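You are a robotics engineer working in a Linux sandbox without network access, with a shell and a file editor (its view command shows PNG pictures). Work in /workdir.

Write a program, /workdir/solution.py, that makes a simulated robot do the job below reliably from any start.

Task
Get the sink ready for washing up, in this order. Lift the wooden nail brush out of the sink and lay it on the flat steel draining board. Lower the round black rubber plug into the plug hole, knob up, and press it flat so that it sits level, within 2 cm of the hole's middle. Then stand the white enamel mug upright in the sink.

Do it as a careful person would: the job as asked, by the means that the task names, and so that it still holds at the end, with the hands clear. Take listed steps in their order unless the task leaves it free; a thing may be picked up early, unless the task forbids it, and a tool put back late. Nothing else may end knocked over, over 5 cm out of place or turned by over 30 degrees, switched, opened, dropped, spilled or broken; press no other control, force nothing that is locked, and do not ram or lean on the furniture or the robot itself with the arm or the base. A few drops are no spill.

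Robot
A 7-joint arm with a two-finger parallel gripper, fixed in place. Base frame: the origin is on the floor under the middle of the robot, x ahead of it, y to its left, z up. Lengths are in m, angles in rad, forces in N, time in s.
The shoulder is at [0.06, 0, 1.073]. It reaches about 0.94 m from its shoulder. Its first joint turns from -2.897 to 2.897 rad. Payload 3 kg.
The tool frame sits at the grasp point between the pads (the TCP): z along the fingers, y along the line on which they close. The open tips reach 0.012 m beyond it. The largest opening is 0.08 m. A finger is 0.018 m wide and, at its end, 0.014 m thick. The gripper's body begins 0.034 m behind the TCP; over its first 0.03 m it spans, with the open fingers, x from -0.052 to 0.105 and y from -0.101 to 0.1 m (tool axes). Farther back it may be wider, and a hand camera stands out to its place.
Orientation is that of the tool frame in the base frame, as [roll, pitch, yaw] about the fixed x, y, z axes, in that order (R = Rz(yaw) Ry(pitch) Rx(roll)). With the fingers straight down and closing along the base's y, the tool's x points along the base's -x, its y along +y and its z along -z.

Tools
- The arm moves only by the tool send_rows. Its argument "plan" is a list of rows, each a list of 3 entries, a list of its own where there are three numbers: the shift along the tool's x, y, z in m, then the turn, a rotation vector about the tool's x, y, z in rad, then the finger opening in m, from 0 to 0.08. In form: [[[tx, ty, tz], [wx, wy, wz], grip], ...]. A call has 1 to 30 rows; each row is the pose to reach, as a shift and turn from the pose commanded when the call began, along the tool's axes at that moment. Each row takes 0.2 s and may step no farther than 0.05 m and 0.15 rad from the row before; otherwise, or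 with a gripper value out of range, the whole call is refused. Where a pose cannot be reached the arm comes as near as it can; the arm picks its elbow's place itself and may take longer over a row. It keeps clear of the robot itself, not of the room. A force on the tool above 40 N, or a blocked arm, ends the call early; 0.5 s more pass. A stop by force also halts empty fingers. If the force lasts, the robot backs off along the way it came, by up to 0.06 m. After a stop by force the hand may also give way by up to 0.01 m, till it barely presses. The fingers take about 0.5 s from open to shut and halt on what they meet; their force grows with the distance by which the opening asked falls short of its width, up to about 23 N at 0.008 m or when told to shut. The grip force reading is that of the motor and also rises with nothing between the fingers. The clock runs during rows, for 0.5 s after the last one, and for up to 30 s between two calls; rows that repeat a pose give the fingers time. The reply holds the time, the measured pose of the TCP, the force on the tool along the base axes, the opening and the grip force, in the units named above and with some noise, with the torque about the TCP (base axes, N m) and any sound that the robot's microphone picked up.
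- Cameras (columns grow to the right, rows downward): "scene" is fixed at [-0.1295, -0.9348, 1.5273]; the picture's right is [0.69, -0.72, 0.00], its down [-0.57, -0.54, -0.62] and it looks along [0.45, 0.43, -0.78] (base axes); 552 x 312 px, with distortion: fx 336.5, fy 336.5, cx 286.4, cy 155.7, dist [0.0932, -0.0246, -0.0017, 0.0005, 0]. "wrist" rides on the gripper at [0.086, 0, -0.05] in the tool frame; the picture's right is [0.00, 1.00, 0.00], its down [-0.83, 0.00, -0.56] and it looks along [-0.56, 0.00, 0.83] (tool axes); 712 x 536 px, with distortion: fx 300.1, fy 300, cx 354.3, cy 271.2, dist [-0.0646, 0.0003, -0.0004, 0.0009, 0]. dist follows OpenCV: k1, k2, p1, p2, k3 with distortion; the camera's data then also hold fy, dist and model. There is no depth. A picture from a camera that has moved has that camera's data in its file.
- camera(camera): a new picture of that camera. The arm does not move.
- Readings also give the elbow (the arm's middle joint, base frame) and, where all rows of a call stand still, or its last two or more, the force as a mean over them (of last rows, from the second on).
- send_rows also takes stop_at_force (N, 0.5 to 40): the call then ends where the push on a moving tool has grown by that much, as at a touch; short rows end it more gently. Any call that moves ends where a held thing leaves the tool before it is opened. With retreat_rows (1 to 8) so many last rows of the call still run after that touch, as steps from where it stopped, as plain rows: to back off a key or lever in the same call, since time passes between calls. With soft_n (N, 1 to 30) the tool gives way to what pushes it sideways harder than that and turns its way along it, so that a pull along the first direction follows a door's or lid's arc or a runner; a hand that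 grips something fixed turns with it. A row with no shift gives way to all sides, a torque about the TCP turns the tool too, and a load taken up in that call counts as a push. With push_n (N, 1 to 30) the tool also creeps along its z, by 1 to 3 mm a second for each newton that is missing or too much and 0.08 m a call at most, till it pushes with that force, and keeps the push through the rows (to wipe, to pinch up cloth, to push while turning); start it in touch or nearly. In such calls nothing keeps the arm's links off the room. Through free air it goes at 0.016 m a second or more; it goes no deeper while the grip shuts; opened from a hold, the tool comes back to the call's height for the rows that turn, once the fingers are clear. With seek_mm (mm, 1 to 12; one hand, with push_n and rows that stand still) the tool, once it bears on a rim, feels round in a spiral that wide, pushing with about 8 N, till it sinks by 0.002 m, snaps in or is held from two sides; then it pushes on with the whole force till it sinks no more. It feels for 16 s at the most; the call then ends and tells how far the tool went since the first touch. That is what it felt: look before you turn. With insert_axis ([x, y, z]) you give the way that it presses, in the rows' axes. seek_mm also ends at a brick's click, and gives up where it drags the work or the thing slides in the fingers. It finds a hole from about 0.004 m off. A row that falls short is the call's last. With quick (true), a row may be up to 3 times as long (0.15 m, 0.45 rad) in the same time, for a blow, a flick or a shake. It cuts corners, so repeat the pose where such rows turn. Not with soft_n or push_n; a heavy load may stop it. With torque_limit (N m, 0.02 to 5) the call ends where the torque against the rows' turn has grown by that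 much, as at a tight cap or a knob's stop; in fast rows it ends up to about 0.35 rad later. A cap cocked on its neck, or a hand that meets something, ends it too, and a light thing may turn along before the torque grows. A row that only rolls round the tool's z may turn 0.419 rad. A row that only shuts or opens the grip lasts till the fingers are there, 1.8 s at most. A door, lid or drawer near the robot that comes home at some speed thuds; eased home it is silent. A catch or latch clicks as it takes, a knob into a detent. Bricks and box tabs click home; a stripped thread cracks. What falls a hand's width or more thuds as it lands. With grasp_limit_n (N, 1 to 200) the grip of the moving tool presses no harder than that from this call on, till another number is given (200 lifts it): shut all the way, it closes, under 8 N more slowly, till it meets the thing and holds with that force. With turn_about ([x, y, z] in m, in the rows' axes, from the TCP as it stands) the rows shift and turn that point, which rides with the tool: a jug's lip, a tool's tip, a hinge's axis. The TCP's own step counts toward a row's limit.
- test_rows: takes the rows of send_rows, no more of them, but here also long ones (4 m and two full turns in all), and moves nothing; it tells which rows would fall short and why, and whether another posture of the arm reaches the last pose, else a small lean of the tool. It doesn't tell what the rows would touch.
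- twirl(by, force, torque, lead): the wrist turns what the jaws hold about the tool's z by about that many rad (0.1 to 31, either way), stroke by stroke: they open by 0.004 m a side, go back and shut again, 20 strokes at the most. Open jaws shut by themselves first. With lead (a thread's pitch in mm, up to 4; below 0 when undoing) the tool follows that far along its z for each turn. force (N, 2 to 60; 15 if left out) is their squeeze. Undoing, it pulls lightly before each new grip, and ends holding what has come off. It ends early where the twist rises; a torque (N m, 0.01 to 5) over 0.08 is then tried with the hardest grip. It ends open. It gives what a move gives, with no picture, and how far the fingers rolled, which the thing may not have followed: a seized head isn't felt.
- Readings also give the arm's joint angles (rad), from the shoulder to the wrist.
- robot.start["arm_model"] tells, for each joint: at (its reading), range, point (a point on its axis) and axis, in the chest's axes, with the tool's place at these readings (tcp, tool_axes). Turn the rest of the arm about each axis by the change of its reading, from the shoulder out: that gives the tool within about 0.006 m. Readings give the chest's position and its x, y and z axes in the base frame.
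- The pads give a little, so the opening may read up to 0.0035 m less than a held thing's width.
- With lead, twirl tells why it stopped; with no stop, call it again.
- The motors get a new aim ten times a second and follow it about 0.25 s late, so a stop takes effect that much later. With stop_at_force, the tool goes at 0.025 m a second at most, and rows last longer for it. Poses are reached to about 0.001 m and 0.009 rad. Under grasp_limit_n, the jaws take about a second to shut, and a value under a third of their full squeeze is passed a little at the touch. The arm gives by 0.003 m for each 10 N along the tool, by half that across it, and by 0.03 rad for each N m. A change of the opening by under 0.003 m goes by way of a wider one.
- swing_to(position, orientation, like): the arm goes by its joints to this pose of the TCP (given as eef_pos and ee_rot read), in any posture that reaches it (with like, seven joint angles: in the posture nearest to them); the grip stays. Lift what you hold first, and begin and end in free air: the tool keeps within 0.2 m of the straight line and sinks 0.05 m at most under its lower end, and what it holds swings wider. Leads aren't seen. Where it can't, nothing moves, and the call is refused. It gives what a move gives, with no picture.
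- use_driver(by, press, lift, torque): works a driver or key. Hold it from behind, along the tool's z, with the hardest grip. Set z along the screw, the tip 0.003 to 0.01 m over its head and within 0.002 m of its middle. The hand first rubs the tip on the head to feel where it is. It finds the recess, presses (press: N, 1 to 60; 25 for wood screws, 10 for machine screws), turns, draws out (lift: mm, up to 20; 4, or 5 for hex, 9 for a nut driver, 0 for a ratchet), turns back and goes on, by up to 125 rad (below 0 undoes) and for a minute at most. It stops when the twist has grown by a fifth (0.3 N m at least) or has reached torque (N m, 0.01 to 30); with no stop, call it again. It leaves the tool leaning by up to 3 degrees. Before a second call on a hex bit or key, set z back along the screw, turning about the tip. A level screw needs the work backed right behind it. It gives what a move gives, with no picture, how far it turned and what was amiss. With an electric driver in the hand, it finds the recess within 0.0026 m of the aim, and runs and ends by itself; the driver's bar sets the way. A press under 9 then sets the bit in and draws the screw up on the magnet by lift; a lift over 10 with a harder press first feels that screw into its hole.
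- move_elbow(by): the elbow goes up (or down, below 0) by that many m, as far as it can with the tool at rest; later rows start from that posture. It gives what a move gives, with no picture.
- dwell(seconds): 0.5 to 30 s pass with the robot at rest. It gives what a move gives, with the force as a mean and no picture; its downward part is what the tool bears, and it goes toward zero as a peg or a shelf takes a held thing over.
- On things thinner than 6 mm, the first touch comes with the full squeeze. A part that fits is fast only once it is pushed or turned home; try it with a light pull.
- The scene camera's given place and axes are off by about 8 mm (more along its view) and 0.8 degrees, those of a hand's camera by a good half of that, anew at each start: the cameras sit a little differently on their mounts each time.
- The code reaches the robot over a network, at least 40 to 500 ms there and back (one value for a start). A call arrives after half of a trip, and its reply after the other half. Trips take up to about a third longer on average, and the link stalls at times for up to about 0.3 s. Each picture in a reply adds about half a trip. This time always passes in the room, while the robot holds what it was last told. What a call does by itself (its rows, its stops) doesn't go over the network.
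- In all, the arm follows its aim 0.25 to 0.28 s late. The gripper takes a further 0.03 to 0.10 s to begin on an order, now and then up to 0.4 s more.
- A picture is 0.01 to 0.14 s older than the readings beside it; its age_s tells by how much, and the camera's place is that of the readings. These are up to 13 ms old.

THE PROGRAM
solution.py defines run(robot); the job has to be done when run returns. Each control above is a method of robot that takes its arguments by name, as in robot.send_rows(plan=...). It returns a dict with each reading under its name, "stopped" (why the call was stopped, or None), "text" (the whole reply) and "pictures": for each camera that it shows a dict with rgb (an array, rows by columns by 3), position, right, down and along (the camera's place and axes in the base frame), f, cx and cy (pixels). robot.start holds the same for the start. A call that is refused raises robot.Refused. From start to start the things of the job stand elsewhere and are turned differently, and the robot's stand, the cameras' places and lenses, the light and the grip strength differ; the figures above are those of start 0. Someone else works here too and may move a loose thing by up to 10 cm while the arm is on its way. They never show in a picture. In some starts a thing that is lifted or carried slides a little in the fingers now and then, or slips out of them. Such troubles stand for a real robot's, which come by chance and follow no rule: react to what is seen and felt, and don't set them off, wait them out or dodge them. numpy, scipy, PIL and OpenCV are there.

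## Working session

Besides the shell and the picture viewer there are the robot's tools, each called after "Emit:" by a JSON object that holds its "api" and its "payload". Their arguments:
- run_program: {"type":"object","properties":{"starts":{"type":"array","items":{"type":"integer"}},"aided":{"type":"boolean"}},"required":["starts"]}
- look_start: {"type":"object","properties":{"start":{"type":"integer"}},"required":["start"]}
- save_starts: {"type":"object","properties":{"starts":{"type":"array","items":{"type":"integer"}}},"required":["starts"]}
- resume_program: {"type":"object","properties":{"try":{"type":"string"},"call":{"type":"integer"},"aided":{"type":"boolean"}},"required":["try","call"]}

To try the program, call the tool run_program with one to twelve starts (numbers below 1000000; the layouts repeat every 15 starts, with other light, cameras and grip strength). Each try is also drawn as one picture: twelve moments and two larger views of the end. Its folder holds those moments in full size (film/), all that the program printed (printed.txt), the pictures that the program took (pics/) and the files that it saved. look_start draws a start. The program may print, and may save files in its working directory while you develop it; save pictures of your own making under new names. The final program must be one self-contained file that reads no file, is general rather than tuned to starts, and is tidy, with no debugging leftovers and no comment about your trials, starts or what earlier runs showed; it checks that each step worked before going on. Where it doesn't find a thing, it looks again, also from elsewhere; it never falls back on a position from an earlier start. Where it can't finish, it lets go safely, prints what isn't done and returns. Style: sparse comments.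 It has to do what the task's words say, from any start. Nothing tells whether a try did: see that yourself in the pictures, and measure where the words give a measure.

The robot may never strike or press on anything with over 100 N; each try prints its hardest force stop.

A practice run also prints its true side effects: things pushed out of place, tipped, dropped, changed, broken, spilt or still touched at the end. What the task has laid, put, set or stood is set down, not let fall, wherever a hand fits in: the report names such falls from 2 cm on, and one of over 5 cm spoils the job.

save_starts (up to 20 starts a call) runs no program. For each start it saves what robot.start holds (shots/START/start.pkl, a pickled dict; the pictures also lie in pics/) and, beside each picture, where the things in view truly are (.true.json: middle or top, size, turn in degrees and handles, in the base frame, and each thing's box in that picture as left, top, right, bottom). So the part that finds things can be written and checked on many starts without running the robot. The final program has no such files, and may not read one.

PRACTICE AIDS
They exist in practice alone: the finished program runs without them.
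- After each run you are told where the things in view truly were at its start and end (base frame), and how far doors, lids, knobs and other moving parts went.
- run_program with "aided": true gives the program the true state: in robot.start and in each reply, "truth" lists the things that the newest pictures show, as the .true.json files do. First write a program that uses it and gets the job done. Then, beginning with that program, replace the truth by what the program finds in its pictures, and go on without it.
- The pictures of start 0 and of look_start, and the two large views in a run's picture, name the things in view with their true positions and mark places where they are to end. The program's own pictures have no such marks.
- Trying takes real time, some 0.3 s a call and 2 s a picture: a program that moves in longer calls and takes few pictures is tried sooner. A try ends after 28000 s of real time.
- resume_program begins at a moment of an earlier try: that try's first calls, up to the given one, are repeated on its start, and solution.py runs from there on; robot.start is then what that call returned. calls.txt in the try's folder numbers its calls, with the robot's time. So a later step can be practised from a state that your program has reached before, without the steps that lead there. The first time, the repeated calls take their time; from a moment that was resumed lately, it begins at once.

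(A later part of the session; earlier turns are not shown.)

View /tmp/all_scene.png

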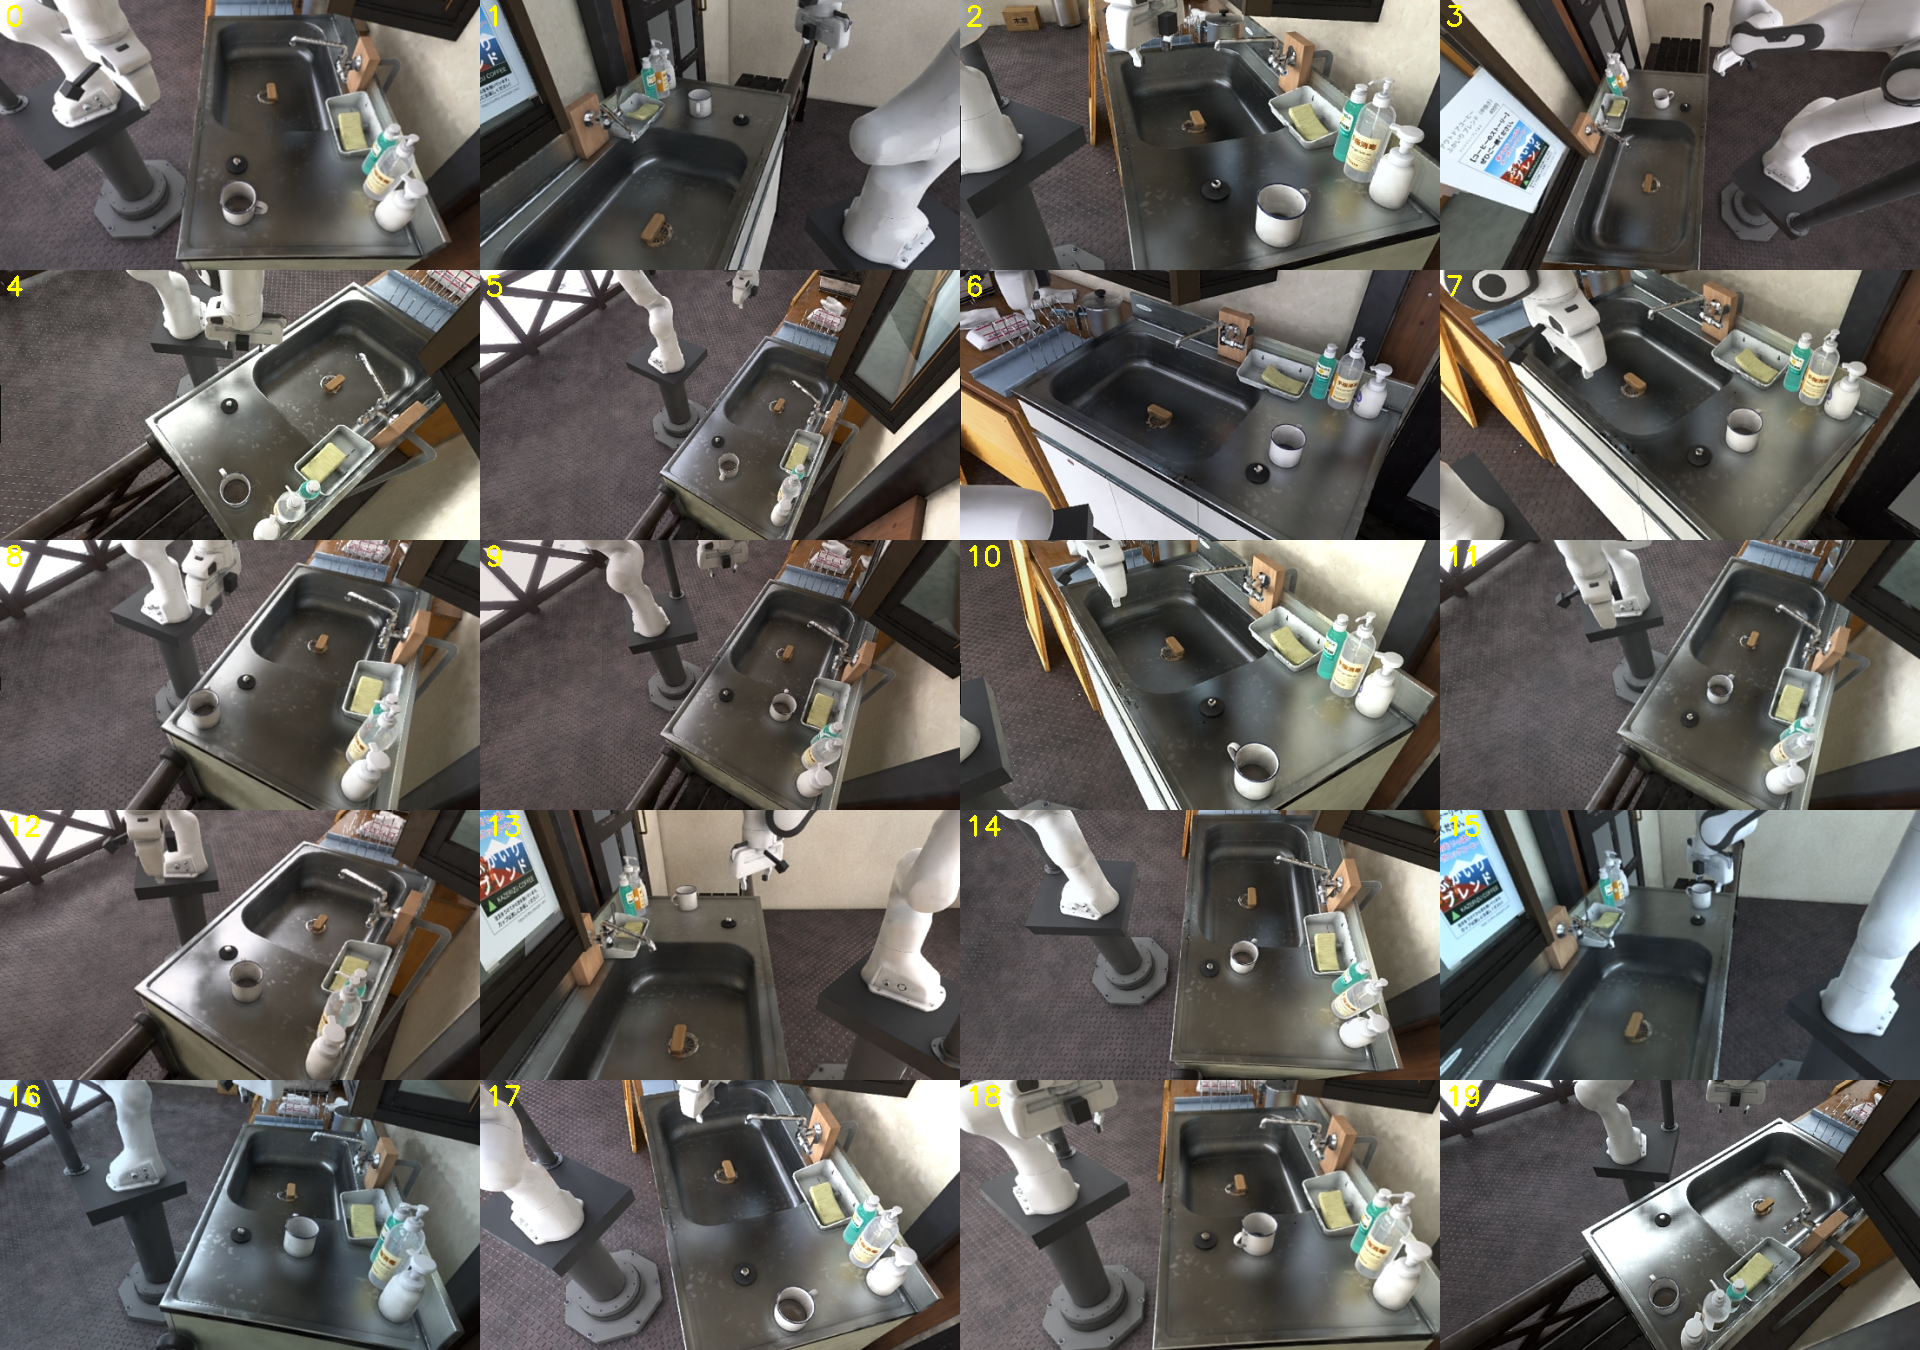

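View /tmp/all_wrist.png

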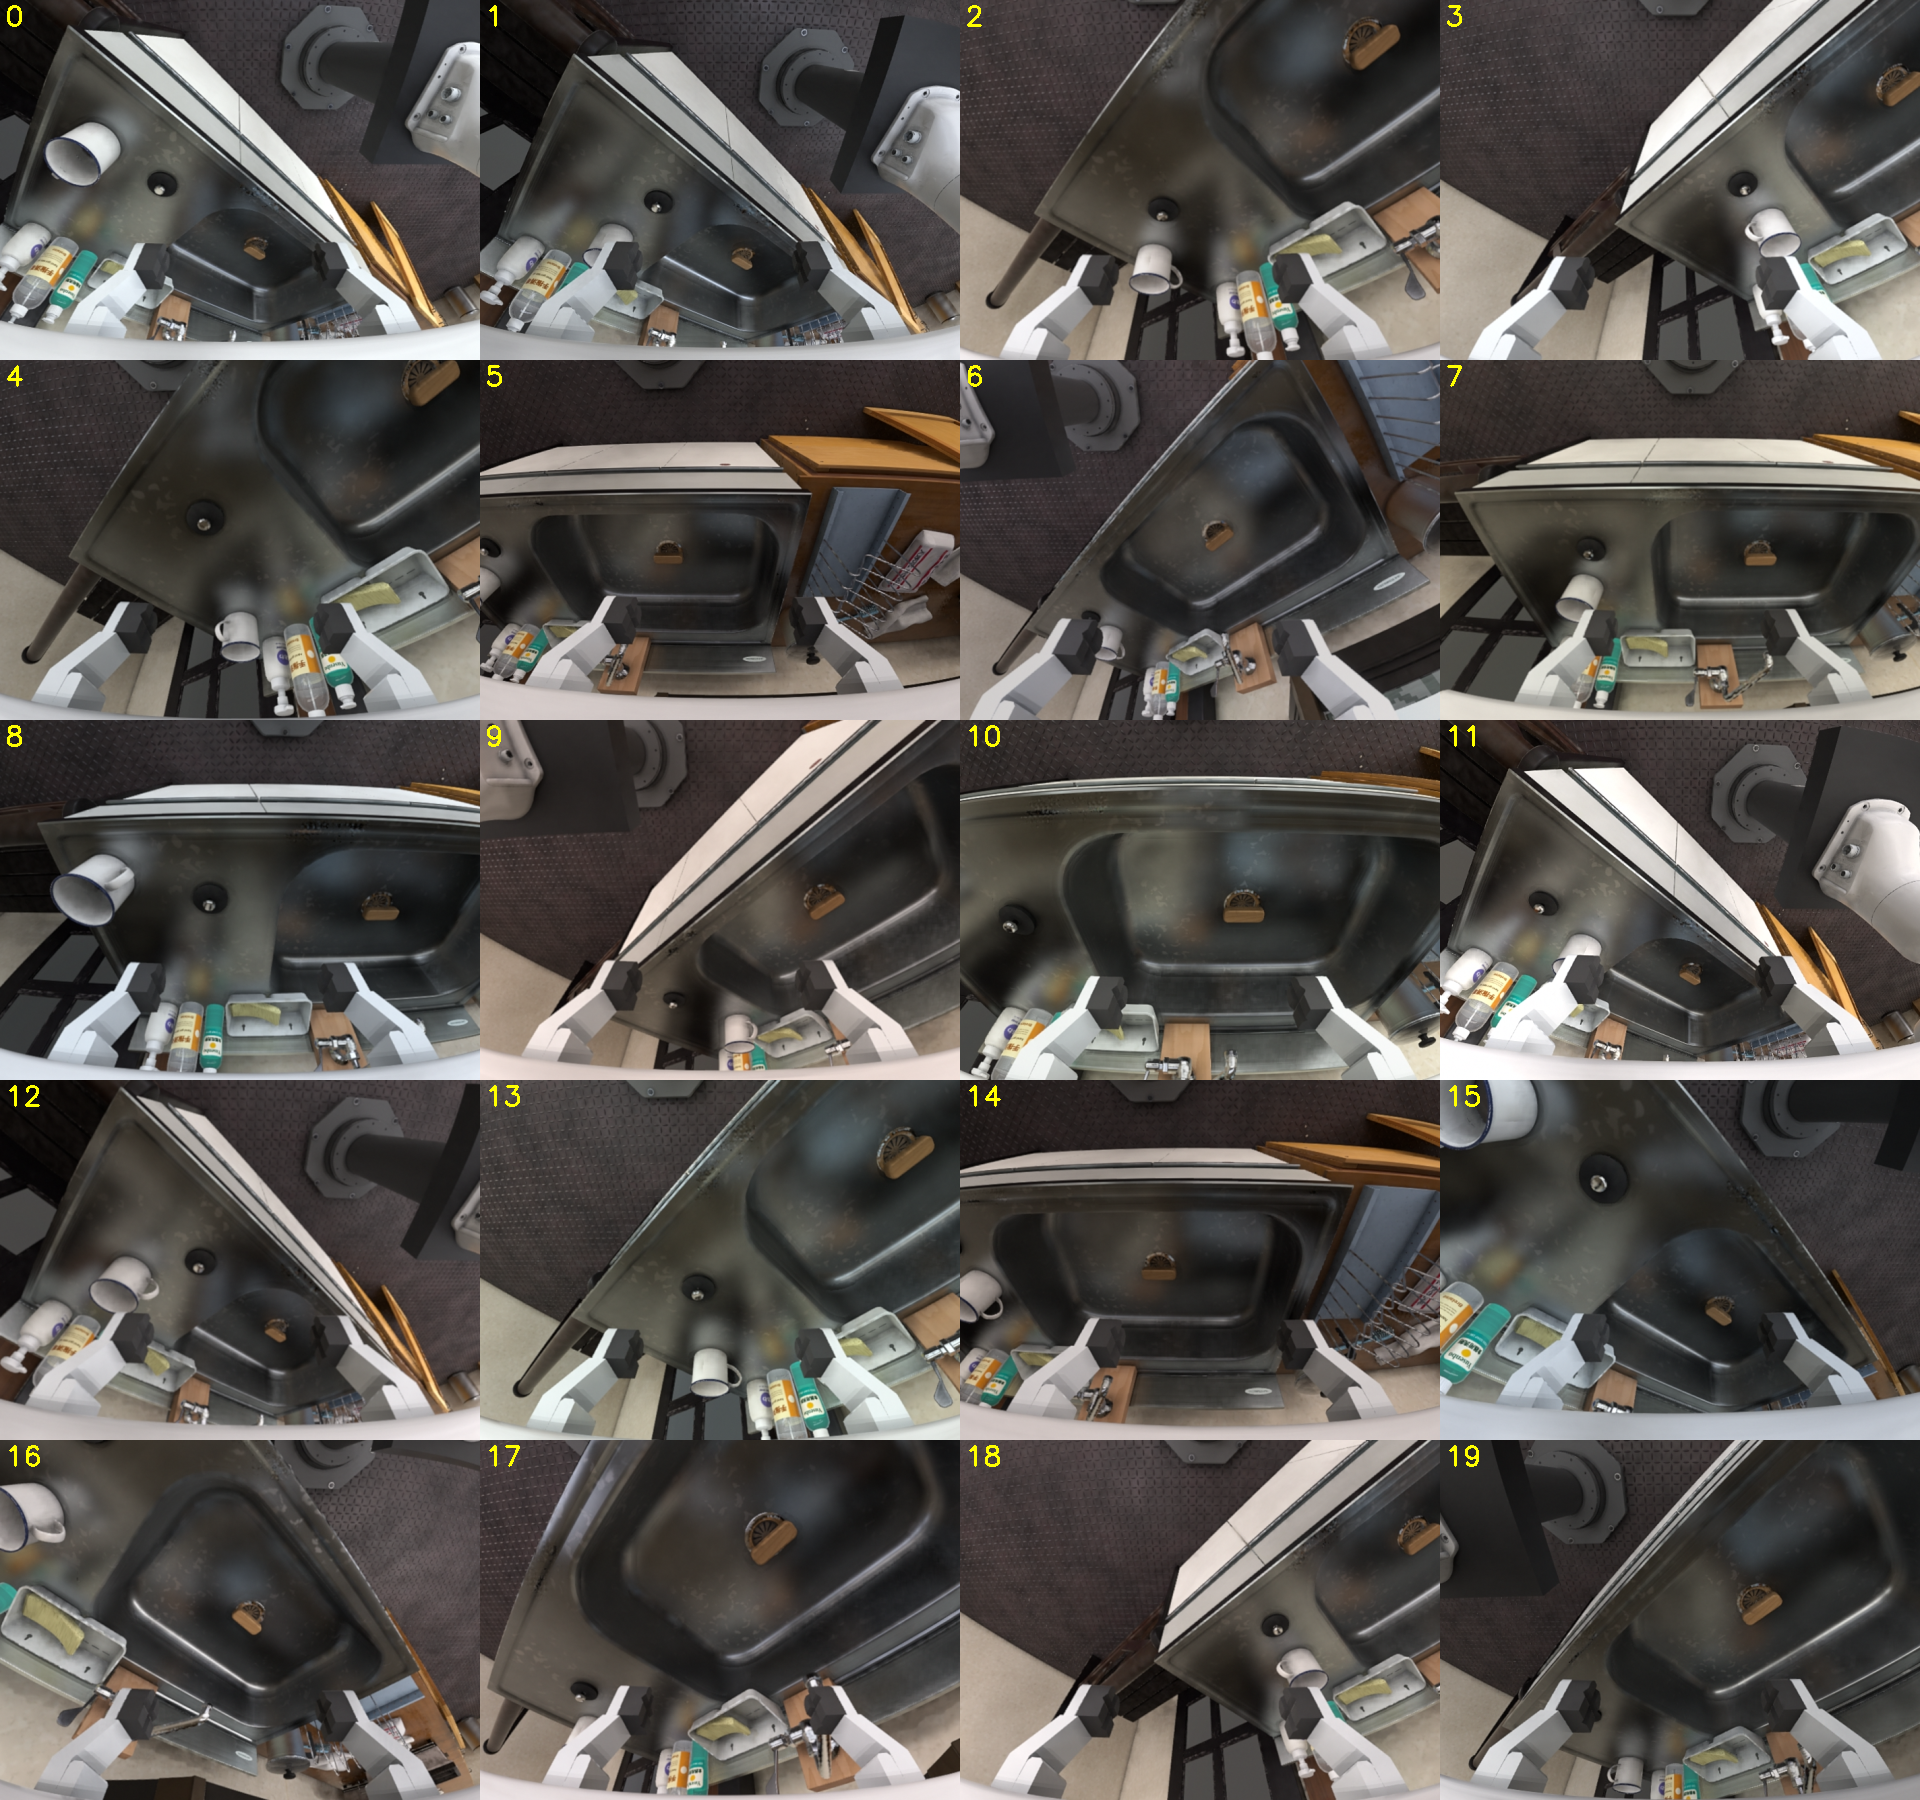

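```bash
cd /workdir; cat > tools_show.py <<'E'
import pickle,json,numpy as np,cv2
for s in range(20):
    d=pickle.load(open(f'shots/{s}/start.pkl','rb'))
    t={}
    for c in ('scene','wrist'):
        for x in json.load(open(f'shots/{s}/pics/000_{c}.true.json'))['things']:
            if 'size' in x: t[x['name']]=x
            else: print('   ??',c,x)
    print(s,d['eef_pos'],d['ee_rot'],d['chest position'][2],d['joint angles'],d['pictures']['scene']['position'],d['pictures']['scene']['rgb'].shape,d['pictures']['wrist']['rgb'].shape, d['pictures']['wrist']['f'])
    S=t['sink'];a=np.radians(S['yaw']);R=np.array([[np.cos(a),np.sin(a)],[-np.sin(a),np.cos(a)]])
    print('   sink',S['top'],S['yaw'],'robot in sink',(R@(-np.array(S['top'][:2]))).round(3))
    for k,x in t.items():
        p=np.array(x.get('centre',x.get('top')))
        if k!='sink' and (s<2 or k not in('draining board',)): print('      ',k,(R@(p[:2]-S['top'][:2])).round(3),p[2],(x['yaw']-S['yaw'])%360,x['size'],'dist %.2f'%np.hypot(p[0]-.06,p[1]))
E
python3 tools_show.py
```

```text
0 [0.0302, -0.4356, 1.079] [3.141, 0.0, 3.141] 1.0731 [-1.614, -0.34, -0.024, 2.414, -0.009, 1.07, -1.632] [-0.1295 -0.9348  1.5273] (312, 552, 3) (536, 712, 3) 300.1
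   sink [0.585, -0.379, 0.64] -135.0 robot in sink [ 0.146 -0.682]
       nail brush [0. 0.] 0.657 0.0 [0.095, 0.036, 0.034] dist 0.65
       draining board [ 0.501 -0.057] 0.794 0.0 [0.31, 0.35] dist 0.71
       sink plug [ 0.441 -0.136] 0.808 0.0 [0.061, 0.061, 0.027] dist 0.61
       plug hole [-0.    -0.011] 0.632 0.0 [0.062, 0.062] dist 0.64
       enamel mug [ 0.583 -0.117] 0.834 73.0 [0.118, 0.086, 0.08] dist 0.71
1 [-0.0465, -0.4305, 1.0754] [-3.142, 0.0, 3.141] 1.0729 [-1.789, -0.316, -0.023, 2.4, -0.009, 1.058, -1.806] [0.6143 0.3043 1.4409] (312, 552, 3) (536, 712, 3) 300.1
   sink [0.55, -0.344, 0.64] -135.0 robot in sink [ 0.146 -0.632]
       nail brush [0. 0.] 0.657 0.0 [0.095, 0.036, 0.034] dist 0.60
       draining board [ 0.501 -0.057] 0.794 0.0 [0.31, 0.35] dist 0.66
       sink plug [ 0.441 -0.136] 0.808 0.0 [0.061, 0.061, 0.027] dist 0.56
       plug hole [-0.001 -0.012] 0.632 0.0 [0.062, 0.062] dist 0.59
       enamel mug [0.438 0.025] 0.834 197.0 [0.118, 0.086, 0.08] dist 0.70
   ?? scene {'name': 'tap spout', 'centre': [0.532, 0.532, 0.961], 'handles': [[0.508, 0.524, 0.966]], 'moves': 'turns', 'axis': [0.0, 0.0, 1.0], 'pivot': [0.613, 0.558, 0.908], 'now': 0.0, 'shut_open': [0.0, 40.0], 'box': [291, 42, 366, 59]}
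   ?? scene {'name': 'tap lever', 'centre': [0.664, 0.507, 0.928], 'handles': [[0.676, 0.495, 0.974]], 'moves': 'turns', 'axis': [0.71, -0.71, 0.0], 'pivot': [0.613, 0.558, 0.908], 'now': -0.0, 'shut_open': [0.0, 80.0], 'box': [365, 52, 384, 88]}
   ?? scene {'name': 'yellow sponge', 'centre': [0.775, 0.419, 0.817], 'corners': [[0.842, 0.397, 0.816], [0.751, 0.48, 0.835], [0.712, 0.44, 0.831], [0.802, 0.355, 0.81]], 'top_z': 0.847, 'box': [378, 119, 426, 163]}
   ?? wrist {'name': 'tap spout', 'centre': [0.532, 0.532, 0.961], 'handles': [[0.508, 0.524, 0.966]], 'moves': 'turns', 'axis': [0.0, 0.0, 1.0], 'pivot': [0.613, 0.558, 0.908], 'now': 0.0, 'shut_open': [0.0, 40.0], 'box': [733, 360, 757, 391]}
   ?? wrist {'name': 'tap lever', 'centre': [0.664, 0.507, 0.928], 'handles': [[0.676, 0.495, 0.974]], 'moves': 'turns', 'axis': [0.71, -0.71, 0.0], 'pivot': [0.613, 0.558, 0.908], 'now': -0.0, 'shut_open': [0.0, 80.0], 'box': [632, 351, 698, 453]}
   ?? wrist {'name': 'yellow sponge', 'centre': [0.775, 0.419, 0.817], 'corners': [[0.842, 0.397, 0.816], [0.751, 0.48, 0.835], [0.712, 0.44, 0.831], [0.802, 0.355, 0.81]], 'top_z': 0.847, 'box': [466, 348, 568, 386]}
2 [0.4825, 0.1712, 1.0505] [3.141, 0.0, 3.141] 1.0729 [0.377, -0.251, 0.009, 2.403, 0.002, 0.99, 0.384] [ 0.927  -0.4042  1.3442] (312, 552, 3) (536, 712, 3) 300.1
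   sink [0.379, 0.515, 0.64] -45.0 robot in sink [ 0.096 -0.632]
       nail brush [0. 0.] 0.657 0.0 [0.095, 0.036, 0.034] dist 0.61
       sink plug [ 0.492 -0.088] 0.808 181.0 [0.061, 0.061, 0.027] dist 0.61
       plug hole [ 0.001 -0.012] 0.632 0.0 [0.062, 0.062] dist 0.59
       enamel mug [0.618 0.007] 0.834 108.0 [0.118, 0.086, 0.08] dist 0.77
       dish soap cap [0.46  0.239] 0.964 348.0 [0.03, 0.03, 0.034] dist 0.89
3 [0.4418, 0.0176, 1.0949] [-3.141, 0.0, 3.142] 1.073 [0.042, -0.532, 0.003, 2.532, 0.002, 1.141, 0.044] [0.0061 0.6257 1.6875] (312, 552, 3) (536, 712, 3) 300.1
   sink [0.414, 0.55, 0.64] -45.0 robot in sink [ 0.096 -0.682]
       nail brush [0. 0.] 0.657 0.0 [0.095, 0.036, 0.034] dist 0.65
       sink plug [ 0.41  -0.154] 0.808 180.0 [0.061, 0.061, 0.027] dist 0.56
       plug hole [ 0.    -0.011] 0.632 0.0 [0.062, 0.062] dist 0.64
       enamel mug [ 0.437 -0.033] 0.834 297.0 [0.118, 0.086, 0.08] dist 0.68
   ?? scene {'name': 'tap spout', 'centre': [0.391, 0.673, 0.961], 'handles': [[0.367, 0.666, 0.966]], 'moves': 'turns', 'axis': [0.0, 0.0, 1.0], 'pivot': [0.472, 0.699, 0.908], 'now': 0.0, 'shut_open': [0.0, 40.0], 'box': [408, 96, 448, 155]}
   ?? scene {'name': 'tap lever', 'centre': [0.522, 0.649, 0.928], 'handles': [[0.535, 0.636, 0.974]], 'moves': 'turns', 'axis': [0.71, -0.71, 0.0], 'pivot': [0.472, 0.699, 0.908], 'now': -0.0, 'shut_open': [0.0, 80.0], 'box': [410, 164, 425, 180]}
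   ?? scene {'name': 'hand gel pump', 'centre': [0.773, 0.449, 1.019], 'handles': [[0.777, 0.452, 1.029]], 'moves': 'slides', 'axis': [0.0, 0.0, -1.0], 'now': -0.0, 'shut_open': [0.0, 0.012], 'box': [328, 249, 346, 272]}
   ?? scene {'name': 'yellow sponge', 'centre': [0.634, 0.561, 0.817], 'corners': [[0.7, 0.538, 0.816], [0.61, 0.621, 0.835], [0.571, 0.582, 0.831], [0.66, 0.496, 0.81]], 'top_z': 0.847, 'box': [345, 199, 399, 248]}
   ?? wrist {'name': 'tap spout', 'centre': [0.391, 0.673, 0.961], 'handles': [[0.367, 0.666, 0.966]], 'moves': 'turns', 'axis': [0.0, 0.0, 1.0], 'pivot': [0.472, 0.699, 0.908], 'now': 0.0, 'shut_open': [0.0, 40.0]}
   ?? wrist {'name': 'tap lever', 'centre': [0.522, 0.649, 0.928], 'handles': [[0.535, 0.636, 0.974]], 'moves': 'turns', 'axis': [0.71, -0.71, 0.0], 'pivot': [0.472, 0.699, 0.908], 'now': -0.0, 'shut_open': [0.0, 80.0], 'box': [671, 327, 748, 440]}
   ?? wrist {'name': 'hand gel pump', 'centre': [0.773, 0.449, 1.019], 'handles': [[0.777, 0.452, 1.029]], 'moves': 'slides', 'axis': [0.0, 0.0, -1.0], 'now': -0.0, 'shut_open': [0.0, 0.012]}
   ?? wrist {'name': 'yellow sponge', 'centre': [0.634, 0.561, 0.817], 'corners': [[0.7, 0.538, 0.816], [0.61, 0.621, 0.835], [0.571, 0.582, 0.831], [0.66, 0.496, 0.81]], 'top_z': 0.847, 'box': [488, 330, 596, 376]}
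4 [0.3821, 0.2987, 1.041] [3.142, 0.0, -3.141] 1.073 [0.744, -0.29, 0.003, 2.466, 0.002, 0.963, 0.747] [0.8644 0.3622 1.6444] (312, 552, 3) (536, 712, 3) 300.1
   sink [0.238, 0.656, 0.64] -45.0 robot in sink [ 0.296 -0.632]
       nail brush [0. 0.] 0.657 0.0 [0.095, 0.036, 0.034] dist 0.68
       sink plug [ 0.441 -0.137] 0.808 0.0 [0.061, 0.061, 0.027] dist 0.46
       plug hole [-0.001 -0.012] 0.632 0.0 [0.062, 0.062] dist 0.67
       enamel mug [0.601 0.093] 0.834 269.0 [0.118, 0.086, 0.08] dist 0.73
       dish soap cap [0.458 0.239] 0.964 348.0 [0.03, 0.03, 0.034] dist 0.84
       dish soap bottle [0.458 0.239] 0.876 348.0 [0.054, 0.043, 0.165] dist 0.84
       sponge tray [0.313 0.218] 0.825 2.0 [0.22, 0.123, 0.063] dist 0.81
5 [0.3996, 0.2626, 1.126] [-3.142, 0.0, -3.141] 1.0729 [0.634, -0.398, 0.023, 2.342, 0.009, 1.197, 0.651] [ 0.9605 -0.8503  1.931 ] (312, 552, 3) (536, 712, 3) 300.1
   sink [0.732, 0.096, 0.64] -90.0 robot in sink [ 0.096 -0.732]
       nail brush [0. 0.] 0.657 0.0 [0.095, 0.036, 0.034] dist 0.68
       sink plug [ 0.441 -0.137] 0.808 0.0 [0.061, 0.061, 0.027] dist 0.64
       plug hole [-0.    -0.012] 0.632 0.0 [0.062, 0.062] dist 0.67
       enamel mug [ 0.548 -0.023] 0.834 4.0 [0.118, 0.086, 0.08] dist 0.79
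6 [0.1201, 0.514, 1.1426] [-3.142, 0.0, -3.14] 1.073 [1.333, -0.134, 0.115, 2.039, 0.017, 1.239, 1.44] [ 0.3484 -0.3394  1.5555] (312, 552, 3) (536, 712, 3) 300.1
   sink [0.379, 0.586, 0.64] -45.0 robot in sink [ 0.146 -0.682]
       nail brush [0. 0.] 0.657 0.0 [0.095, 0.036, 0.034] dist 0.67
       sink plug [ 0.441 -0.137] 0.808 0.0 [0.061, 0.061, 0.027] dist 0.56
       plug hole [-0.    -0.013] 0.632 0.0 [0.062, 0.062] dist 0.66
       enamel mug [ 0.474 -0.03 ] 0.834 84.0 [0.118, 0.086, 0.08] dist 0.67
7 [0.3817, -0.0487, 1.0932] [-3.142, 0.0, -3.142] 1.0731 [-0.019, -0.738, -0.115, 2.676, -0.082, 1.203, -0.073] [ 0.1574 -0.5795  1.5595] (312, 552, 3) (536, 712, 3) 300.1
   sink [0.682, 0.196, 0.64] -90.0 robot in sink [ 0.196 -0.682]
       nail brush [0. 0.] 0.657 0.0 [0.095, 0.036, 0.034] dist 0.65
       sink plug [ 0.441 -0.137] 0.808 0.0 [0.061, 0.061, 0.027] dist 0.54
       plug hole [-0.    -0.012] 0.632 0.0 [0.062, 0.062] dist 0.64
       enamel mug [ 0.482 -0.006] 0.834 91.0 [0.118, 0.086, 0.08] dist 0.68
   ?? scene {'name': 'sink drawer', 'centre': [0.57, -0.321, 0.68], 'handles': [[0.415, -0.32, 0.637]], 'moves': 'slides', 'axis': [-1.0, 0.0, 0.0], 'now': 0.0, 'shut_open': [0.0, 0.33], 'box': [191, 223, 205, 245]}
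   ?? wrist {'name': 'sink drawer', 'centre': [0.57, -0.321, 0.68], 'handles': [[0.415, -0.32, 0.637]], 'moves': 'slides', 'axis': [-1.0, 0.0, 0.0], 'now': 0.0, 'shut_open': [0.0, 0.33], 'box': [95, 123, 394, 146]}
8 [0.4357, -0.1934, 1.0419] [3.141, 0.0, -3.141] 1.0729 [0.087, -0.4, -0.541, 2.51, -0.241, 0.993, -0.284] [ 0.8145 -0.7149  1.4747] (312, 552, 3) (536, 712, 3) 300.1
   sink [0.682, 0.196, 0.64] -90.0 robot in sink [ 0.196 -0.682]
       nail brush [0. 0.] 0.657 0.0 [0.095, 0.036, 0.034] dist 0.65
       sink plug [ 0.441 -0.137] 0.808 0.0 [0.061, 0.061, 0.027] dist 0.54
       plug hole [-0.    -0.012] 0.632 0.0 [0.062, 0.062] dist 0.64
       enamel mug [ 0.594 -0.187] 0.834 204.0 [0.118, 0.086, 0.08] dist 0.59
9 [0.1566, 0.3711, 1.0451] [3.141, 0.0, -3.141] 1.0731 [1.316, -0.476, 0.0, 2.623, 0.0, 0.997, 1.316] [0.9925 0.1407 1.5982] (312, 552, 3) (536, 712, 3) 300.1
   sink [0.379, 0.656, 0.64] -45.0 robot in sink [ 0.196 -0.732]
       nail brush [0. 0.] 0.657 0.0 [0.095, 0.036, 0.034] dist 0.73
       sink plug [ 0.441 -0.137] 0.808 0.0 [0.061, 0.061, 0.027] dist 0.59
       plug hole [-0.    -0.011] 0.632 0.0 [0.062, 0.062] dist 0.72
       enamel mug [0.391 0.081] 0.834 189.0 [0.118, 0.086, 0.08] dist 0.79
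   ?? scene {'name': 'tap spout', 'centre': [0.852, 0.05, 0.961], 'handles': [[0.83, 0.061, 0.966]], 'moves': 'turns', 'axis': [0.0, 0.0, 1.0], 'pivot': [0.928, 0.011, 0.908], 'now': 0.0, 'shut_open': [0.0, 40.0], 'box': [262, 28, 334, 50]}
   ?? scene {'name': 'tap lever', 'centre': [0.928, -0.061, 0.928], 'handles': [[0.928, -0.078, 0.974]], 'moves': 'turns', 'axis': [0.0, -1.0, 0.0], 'pivot': [0.928, 0.011, 0.908], 'now': -0.0, 'shut_open': [0.0, 80.0], 'box': [337, 41, 357, 72]}
   ?? wrist {'name': 'tap spout', 'centre': [0.852, 0.05, 0.961], 'handles': [[0.83, 0.061, 0.966]], 'moves': 'turns', 'axis': [0.0, 0.0, 1.0], 'pivot': [0.928, 0.011, 0.908], 'now': 0.0, 'shut_open': [0.0, 40.0], 'box': [322, 490, 412, 571]}
   ?? wrist {'name': 'tap lever', 'centre': [0.928, -0.061, 0.928], 'handles': [[0.928, -0.078, 0.974]], 'moves': 'turns', 'axis': [0.0, -1.0, 0.0], 'pivot': [0.928, 0.011, 0.908], 'now': -0.0, 'shut_open': [0.0, 80.0], 'box': [243, 503, 299, 571]}
10 [0.5282, 0.046, 0.9994] [3.142, 0.0, -3.142] 1.0729 [0.093, -0.136, 0.005, 2.426, 0.002, 0.852, 0.098] [ 0.3517 -0.7635  1.476 ] (312, 552, 3) (536, 712, 3) 300.1
   sink [0.732, 0.146, 0.64] -90.0 robot in sink [ 0.146 -0.732]
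       nail brush [0. 0.] 0.657 0.0 [0.095, 0.036, 0.034] dist 0.69
       sink plug [ 0.409 -0.089] 0.808 0.0 [0.061, 0.061, 0.027] dist 0.64
       plug hole [-0.    -0.012] 0.632 0.0 [0.062, 0.062] dist 0.68
       enamel mug [ 0.612 -0.119] 0.834 193.0 [0.118, 0.086, 0.08] dist 0.72
11 [-0.0437, -0.3837, 1.0828] [3.141, 0.0, -3.142] 1.073 [-1.782, -0.471, -0.049, 2.515, -0.024, 1.096, -1.815] [ 0.0119 -0.9351  1.6058] (312, 552, 3) (536, 712, 3) 300.1
   sink [0.55, -0.344, 0.64] -135.0 robot in sink [ 0.146 -0.632]
       nail brush [0. 0.] 0.657 0.0 [0.095, 0.036, 0.034] dist 0.60
       sink plug [ 0.542 -0.077] 0.808 269.0 [0.061, 0.061, 0.027] dist 0.68
       plug hole [-0.001 -0.012] 0.632 0.0 [0.062, 0.062] dist 0.59
       enamel mug [ 0.397 -0.02 ] 0.834 161.0 [0.118, 0.086, 0.08] dist 0.64
   ?? scene {'name': 'sink drawer', 'centre': [0.105, -0.701, 0.68], 'handles': [[-0.003, -0.59, 0.637]], 'moves': 'slides', 'axis': [-0.71, 0.71, 0.0], 'now': 0.0, 'shut_open': [0.0, 0.33], 'box': [160, 215, 177, 242]}
   ?? wrist {'name': 'sink drawer', 'centre': [0.105, -0.701, 0.68], 'handles': [[-0.003, -0.59, 0.637]], 'moves': 'slides', 'axis': [-0.71, 0.71, 0.0], 'now': 0.0, 'shut_open': [0.0, 0.33], 'box': [195, 19, 414, 237]}
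12 [-0.0046, -0.5561, 1.0741] [3.141, 0.0, 3.142] 1.073 [-1.658, 0.035, -0.03, 2.018, 0.002, 1.089, -1.688] [ 0.096  -1.2301  1.4614] (312, 552, 3) (536, 712, 3) 300.1
   sink [0.55, -0.414, 0.64] -135.0 robot in sink [ 0.096 -0.682]
       nail brush [0. 0.] 0.657 0.0 [0.095, 0.036, 0.034] dist 0.64
       sink plug [ 0.441 -0.136] 0.808 0.0 [0.061, 0.061, 0.027] dist 0.63
       plug hole [ 0.    -0.011] 0.632 0.0 [0.062, 0.062] dist 0.63
       enamel mug [ 0.514 -0.019] 0.834 222.0 [0.118, 0.086, 0.08] dist 0.77
   ?? scene {'name': 'tap spout', 'centre': [0.532, 0.603, 0.961], 'handles': [[0.508, 0.595, 0.966]], 'moves': 'turns', 'axis': [0.0, 0.0, 1.0], 'pivot': [0.613, 0.629, 0.908], 'now': 0.0, 'shut_open': [0.0, 40.0], 'box': [138, 126, 203, 165]}
   ?? scene {'name': 'tap lever', 'centre': [0.663, 0.578, 0.928], 'handles': [[0.676, 0.566, 0.974]], 'moves': 'turns', 'axis': [0.71, -0.71, 0.0], 'pivot': [0.613, 0.629, 0.908], 'now': -0.0, 'shut_open': [0.0, 80.0], 'box': [149, 106, 160, 144]}
   ?? wrist {'name': 'tap spout', 'centre': [0.532, 0.603, 0.961], 'handles': [[0.508, 0.595, 0.966]], 'moves': 'turns', 'axis': [0.0, 0.0, 1.0], 'pivot': [0.613, 0.629, 0.908], 'now': 0.0, 'shut_open': [0.0, 40.0], 'box': [742, 409, 751, 424]}
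   ?? wrist {'name': 'tap lever', 'centre': [0.663, 0.578, 0.928], 'handles': [[0.676, 0.566, 0.974]], 'moves': 'turns', 'axis': [0.71, -0.71, 0.0], 'pivot': [0.613, 0.629, 0.908], 'now': -0.0, 'shut_open': [0.0, 80.0], 'box': [643, 391, 714, 497]}
13 [0.4359, 0.2129, 1.0261] [3.141, 0.0, -3.142] 1.073 [0.492, -0.291, 0.023, 2.512, 0.009, 0.922, 0.508] [-0.1588  0.8946  1.3886] (312, 552, 3) (536, 712, 3) 300.1
   sink [0.379, 0.586, 0.64] -45.0 robot in sink [ 0.146 -0.682]
       nail brush [0. 0.] 0.657 0.0 [0.095, 0.036, 0.034] dist 0.67
       sink plug [ 0.441 -0.137] 0.808 0.0 [0.061, 0.061, 0.027] dist 0.56
       plug hole [-0.    -0.013] 0.632 0.0 [0.062, 0.062] dist 0.66
       enamel mug [0.585 0.052] 0.834 131.0 [0.118, 0.086, 0.08] dist 0.80
   ?? scene {'name': 'tap spout', 'centre': [0.802, 0.0, 0.961], 'handles': [[0.78, 0.011, 0.966]], 'moves': 'turns', 'axis': [0.0, 0.0, 1.0], 'pivot': [0.878, -0.039, 0.908], 'now': 0.0, 'shut_open': [0.0, 40.0], 'box': [360, 51, 426, 79]}
   ?? wrist {'name': 'tap spout', 'centre': [0.802, 0.0, 0.961], 'handles': [[0.78, 0.011, 0.966]], 'moves': 'turns', 'axis': [0.0, 0.0, 1.0], 'pivot': [0.878, -0.039, 0.908], 'now': 0.0, 'shut_open': [0.0, 40.0], 'box': [182, 438, 231, 510]}
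14 [0.4245, 0.2102, 1.0614] [3.141, -0.001, 3.141] 1.0729 [0.52, -0.374, 0.003, 2.489, 0.002, 1.025, 0.522] [ 0.5264 -0.6689  1.6545] (312, 552, 3) (536, 712, 3) 300.1
   sink [0.682, 0.096, 0.64] -90.0 robot in sink [ 0.096 -0.682]
       nail brush [0. 0.] 0.657 0.0 [0.095, 0.036, 0.034] dist 0.63
       sink plug [ 0.407 -0.171] 0.808 180.0 [0.061, 0.061, 0.027] dist 0.55
       plug hole [-0.    -0.012] 0.632 0.0 [0.062, 0.062] dist 0.62
       enamel mug [ 0.368 -0.054] 0.834 146.0 [0.118, 0.086, 0.08] dist 0.63
   ?? scene {'name': 'tap spout', 'centre': [0.603, -0.532, 0.961], 'handles': [[0.595, -0.508, 0.966]], 'moves': 'turns', 'axis': [0.0, 0.0, 1.0], 'pivot': [0.628, -0.613, 0.908], 'now': 0.0, 'shut_open': [0.0, 40.0], 'box': [150, 121, 202, 161]}
   ?? scene {'name': 'tap lever', 'centre': [0.578, -0.664, 0.928], 'handles': [[0.566, -0.676, 0.974]], 'moves': 'turns', 'axis': [-0.71, -0.71, 0.0], 'pivot': [0.628, -0.613, 0.908], 'now': -0.0, 'shut_open': [0.0, 80.0], 'box': [165, 101, 175, 132]}
   ?? scene {'name': 'yellow sponge', 'centre': [0.49, -0.775, 0.817], 'corners': [[0.468, -0.842, 0.816], [0.55, -0.751, 0.835], [0.511, -0.712, 0.831], [0.425, -0.802, 0.81]], 'top_z': 0.847, 'box': [174, 118, 206, 136]}
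   ?? wrist {'name': 'tap spout', 'centre': [0.603, -0.532, 0.961], 'handles': [[0.595, -0.508, 0.966]], 'moves': 'turns', 'axis': [0.0, 0.0, 1.0], 'pivot': [0.628, -0.613, 0.908], 'now': 0.0, 'shut_open': [0.0, 40.0]}
   ?? wrist {'name': 'tap lever', 'centre': [0.578, -0.664, 0.928], 'handles': [[0.566, -0.676, 0.974]], 'moves': 'turns', 'axis': [-0.71, -0.71, 0.0], 'pivot': [0.628, -0.613, 0.908], 'now': -0.0, 'shut_open': [0.0, 80.0], 'box': [224, 473, 252, 495]}
   ?? wrist {'name': 'yellow sponge', 'centre': [0.49, -0.775, 0.817], 'corners': [[0.468, -0.842, 0.816], [0.55, -0.751, 0.835], [0.511, -0.712, 0.831], [0.425, -0.802, 0.81]], 'top_z': 0.847, 'box': [109, 351, 184, 401]}
15 [0.2058, -0.4962, 1.0116] [3.141, 0.0, 3.141] 1.0731 [-1.276, -0.021, -0.009, 2.257, 0.0, 0.906, -1.285] [0.7554 0.2109 1.4465] (312, 552, 3) (536, 712, 3) 300.1
   sink [0.585, -0.379, 0.64] -135.0 robot in sink [ 0.146 -0.682]
       nail brush [0. 0.] 0.657 0.0 [0.095, 0.036, 0.034] dist 0.65
       sink plug [ 0.441 -0.136] 0.808 0.0 [0.061, 0.061, 0.027] dist 0.61
       plug hole [-0.    -0.011] 0.632 0.0 [0.062, 0.062] dist 0.64
       enamel mug [ 0.583 -0.117] 0.834 73.0 [0.118, 0.086, 0.08] dist 0.71
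       dish soap cap [0.459 0.24 ] 0.964 348.0 [0.03, 0.03, 0.034] dist 0.95
   ?? scene {'name': 'tap spout', 'centre': [0.567, -0.497, 0.961], 'handles': [[0.56, -0.473, 0.966]], 'moves': 'turns', 'axis': [0.0, 0.0, 1.0], 'pivot': [0.593, -0.578, 0.908], 'now': 0.0, 'shut_open': [0.0, 40.0], 'box': [357, 59, 421, 83]}
   ?? scene {'name': 'tap lever', 'centre': [0.543, -0.628, 0.928], 'handles': [[0.53, -0.641, 0.974]], 'moves': 'turns', 'axis': [-0.71, -0.71, 0.0], 'pivot': [0.593, -0.578, 0.908], 'now': -0.0, 'shut_open': [0.0, 80.0], 'box': [409, 82, 427, 110]}
   ?? wrist {'name': 'tap spout', 'centre': [0.567, -0.497, 0.961], 'handles': [[0.56, -0.473, 0.966]], 'moves': 'turns', 'axis': [0.0, 0.0, 1.0], 'pivot': [0.593, -0.578, 0.908], 'now': 0.0, 'shut_open': [0.0, 40.0], 'box': [192, 388, 316, 453]}
   ?? wrist {'name': 'tap lever', 'centre': [0.543, -0.628, 0.928], 'handles': [[0.53, -0.641, 0.974]], 'moves': 'turns', 'axis': [-0.71, -0.71, 0.0], 'pivot': [0.593, -0.578, 0.908], 'now': -0.0, 'shut_open': [0.0, 80.0], 'box': [80, 360, 169, 432]}
16 [0.3173, -0.3669, 1.0856] [3.141, 0.0, 3.141] 1.0729 [0.038, -0.515, -0.895, 2.347, -0.431, 1.171, -0.611] [-0.1877 -1.0279  1.3853] (312, 552, 3) (536, 712, 3) 300.1
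   sink [0.55, -0.344, 0.64] -135.0 robot in sink [ 0.146 -0.632]
       nail brush [0. 0.] 0.657 0.0 [0.095, 0.036, 0.034] dist 0.60
       sink plug [ 0.441 -0.137] 0.808 0.0 [0.061, 0.061, 0.027] dist 0.56
       plug hole [-0.001 -0.012] 0.632 0.0 [0.062, 0.062] dist 0.59
       enamel mug [0.438 0.024] 0.834 197.0 [0.118, 0.086, 0.08] dist 0.70
   ?? scene {'name': 'tap spout', 'centre': [0.532, 0.532, 0.961], 'handles': [[0.508, 0.524, 0.966]], 'moves': 'turns', 'axis': [0.0, 0.0, 1.0], 'pivot': [0.613, 0.558, 0.908], 'now': 0.0, 'shut_open': [0.0, 40.0], 'box': [305, 38, 375, 55]}
   ?? scene {'name': 'tap lever', 'centre': [0.664, 0.507, 0.928], 'handles': [[0.676, 0.495, 0.974]], 'moves': 'turns', 'axis': [0.71, -0.71, 0.0], 'pivot': [0.613, 0.558, 0.908], 'now': -0.0, 'shut_open': [0.0, 80.0], 'box': [372, 62, 391, 87]}
   ?? scene {'name': 'yellow sponge', 'centre': [0.775, 0.419, 0.817], 'corners': [[0.842, 0.397, 0.816], [0.751, 0.48, 0.835], [0.712, 0.44, 0.831], [0.802, 0.355, 0.81]], 'top_z': 0.847, 'box': [379, 117, 422, 169]}
   ?? wrist {'name': 'tap spout', 'centre': [0.532, 0.532, 0.961], 'handles': [[0.508, 0.524, 0.966]], 'moves': 'turns', 'axis': [0.0, 0.0, 1.0], 'pivot': [0.613, 0.558, 0.908], 'now': 0.0, 'shut_open': [0.0, 40.0], 'box': [474, 345, 528, 506]}
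   ?? wrist {'name': 'tap lever', 'centre': [0.664, 0.507, 0.928], 'handles': [[0.676, 0.495, 0.974]], 'moves': 'turns', 'axis': [0.71, -0.71, 0.0], 'pivot': [0.613, 0.558, 0.908], 'now': -0.0, 'shut_open': [0.0, 80.0], 'box': [424, 438, 457, 529]}
   ?? wrist {'name': 'yellow sponge', 'centre': [0.775, 0.419, 0.817], 'corners': [[0.842, 0.397, 0.816], [0.751, 0.48, 0.835], [0.712, 0.44, 0.831], [0.802, 0.355, 0.81]], 'top_z': 0.847, 'box': [320, 413, 402, 448]}
17 [0.3759, 0.415, 1.0206] [-3.141, 0.0, -3.141] 1.073 [0.915, -0.021, 0.005, 2.231, 0.0, 0.93, 0.92] [ 0.8128 -0.2122  1.614 ] (312, 552, 3) (536, 712, 3) 300.1
   sink [0.379, 0.515, 0.64] -45.0 robot in sink [ 0.096 -0.632]
       nail brush [0. 0.] 0.657 0.0 [0.095, 0.036, 0.034] dist 0.61
       sink plug [ 0.492 -0.088] 0.808 181.0 [0.061, 0.061, 0.027] dist 0.61
       plug hole [ 0.001 -0.012] 0.632 0.0 [0.062, 0.062] dist 0.59
       enamel mug [0.618 0.007] 0.834 108.0 [0.118, 0.086, 0.08] dist 0.77
       sponge tray [0.315 0.218] 0.825 2.0 [0.22, 0.123, 0.063] dist 0.83
18 [0.4199, -0.0195, 1.1223] [-3.141, 0.0, -3.142] 1.073 [-0.028, -0.623, -0.023, 2.529, -0.014, 1.236, -0.042] [ 0.9914 -0.2768  1.4506] (312, 552, 3) (536, 712, 3) 300.1
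   sink [0.414, 0.55, 0.64] -45.0 robot in sink [ 0.096 -0.682]
       nail brush [0. 0.] 0.657 0.0 [0.095, 0.036, 0.034] dist 0.65
       sink plug [ 0.409 -0.153] 0.808 180.0 [0.061, 0.061, 0.027] dist 0.56
       plug hole [ 0.    -0.011] 0.632 0.0 [0.062, 0.062] dist 0.64
       enamel mug [ 0.436 -0.032] 0.834 297.0 [0.118, 0.086, 0.08] dist 0.68
   ?? scene {'name': 'tap spout', 'centre': [0.391, 0.673, 0.961], 'handles': [[0.367, 0.666, 0.966]], 'moves': 'turns', 'axis': [0.0, 0.0, 1.0], 'pivot': [0.472, 0.699, 0.908], 'now': 0.0, 'shut_open': [0.0, 40.0], 'box': [390, 103, 427, 154]}
   ?? wrist {'name': 'tap spout', 'centre': [0.391, 0.673, 0.961], 'handles': [[0.367, 0.666, 0.966]], 'moves': 'turns', 'axis': [0.0, 0.0, 1.0], 'pivot': [0.472, 0.699, 0.908], 'now': 0.0, 'shut_open': [0.0, 40.0], 'box': [525, 449, 561, 528]}
19 [0.0824, 0.4653, 1.017] [-3.141, 0.0, 3.141] 1.0731 [1.157, -0.188, 0.36, 2.419, 0.084, 0.902, 1.459] [0.9545 0.4134 1.5728] (312, 552, 3) (536, 712, 3) 300.1
   sink [0.238, 0.656, 0.64] -45.0 robot in sink [ 0.296 -0.632]
       nail brush [0. 0.] 0.657 0.0 [0.095, 0.036, 0.034] dist 0.68
       sink plug [ 0.441 -0.137] 0.808 0.0 [0.061, 0.061, 0.027] dist 0.46
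       plug hole [-0.001 -0.012] 0.632 0.0 [0.062, 0.062] dist 0.67
       enamel mug [0.601 0.093] 0.834 269.0 [0.118, 0.086, 0.08] dist 0.73
```

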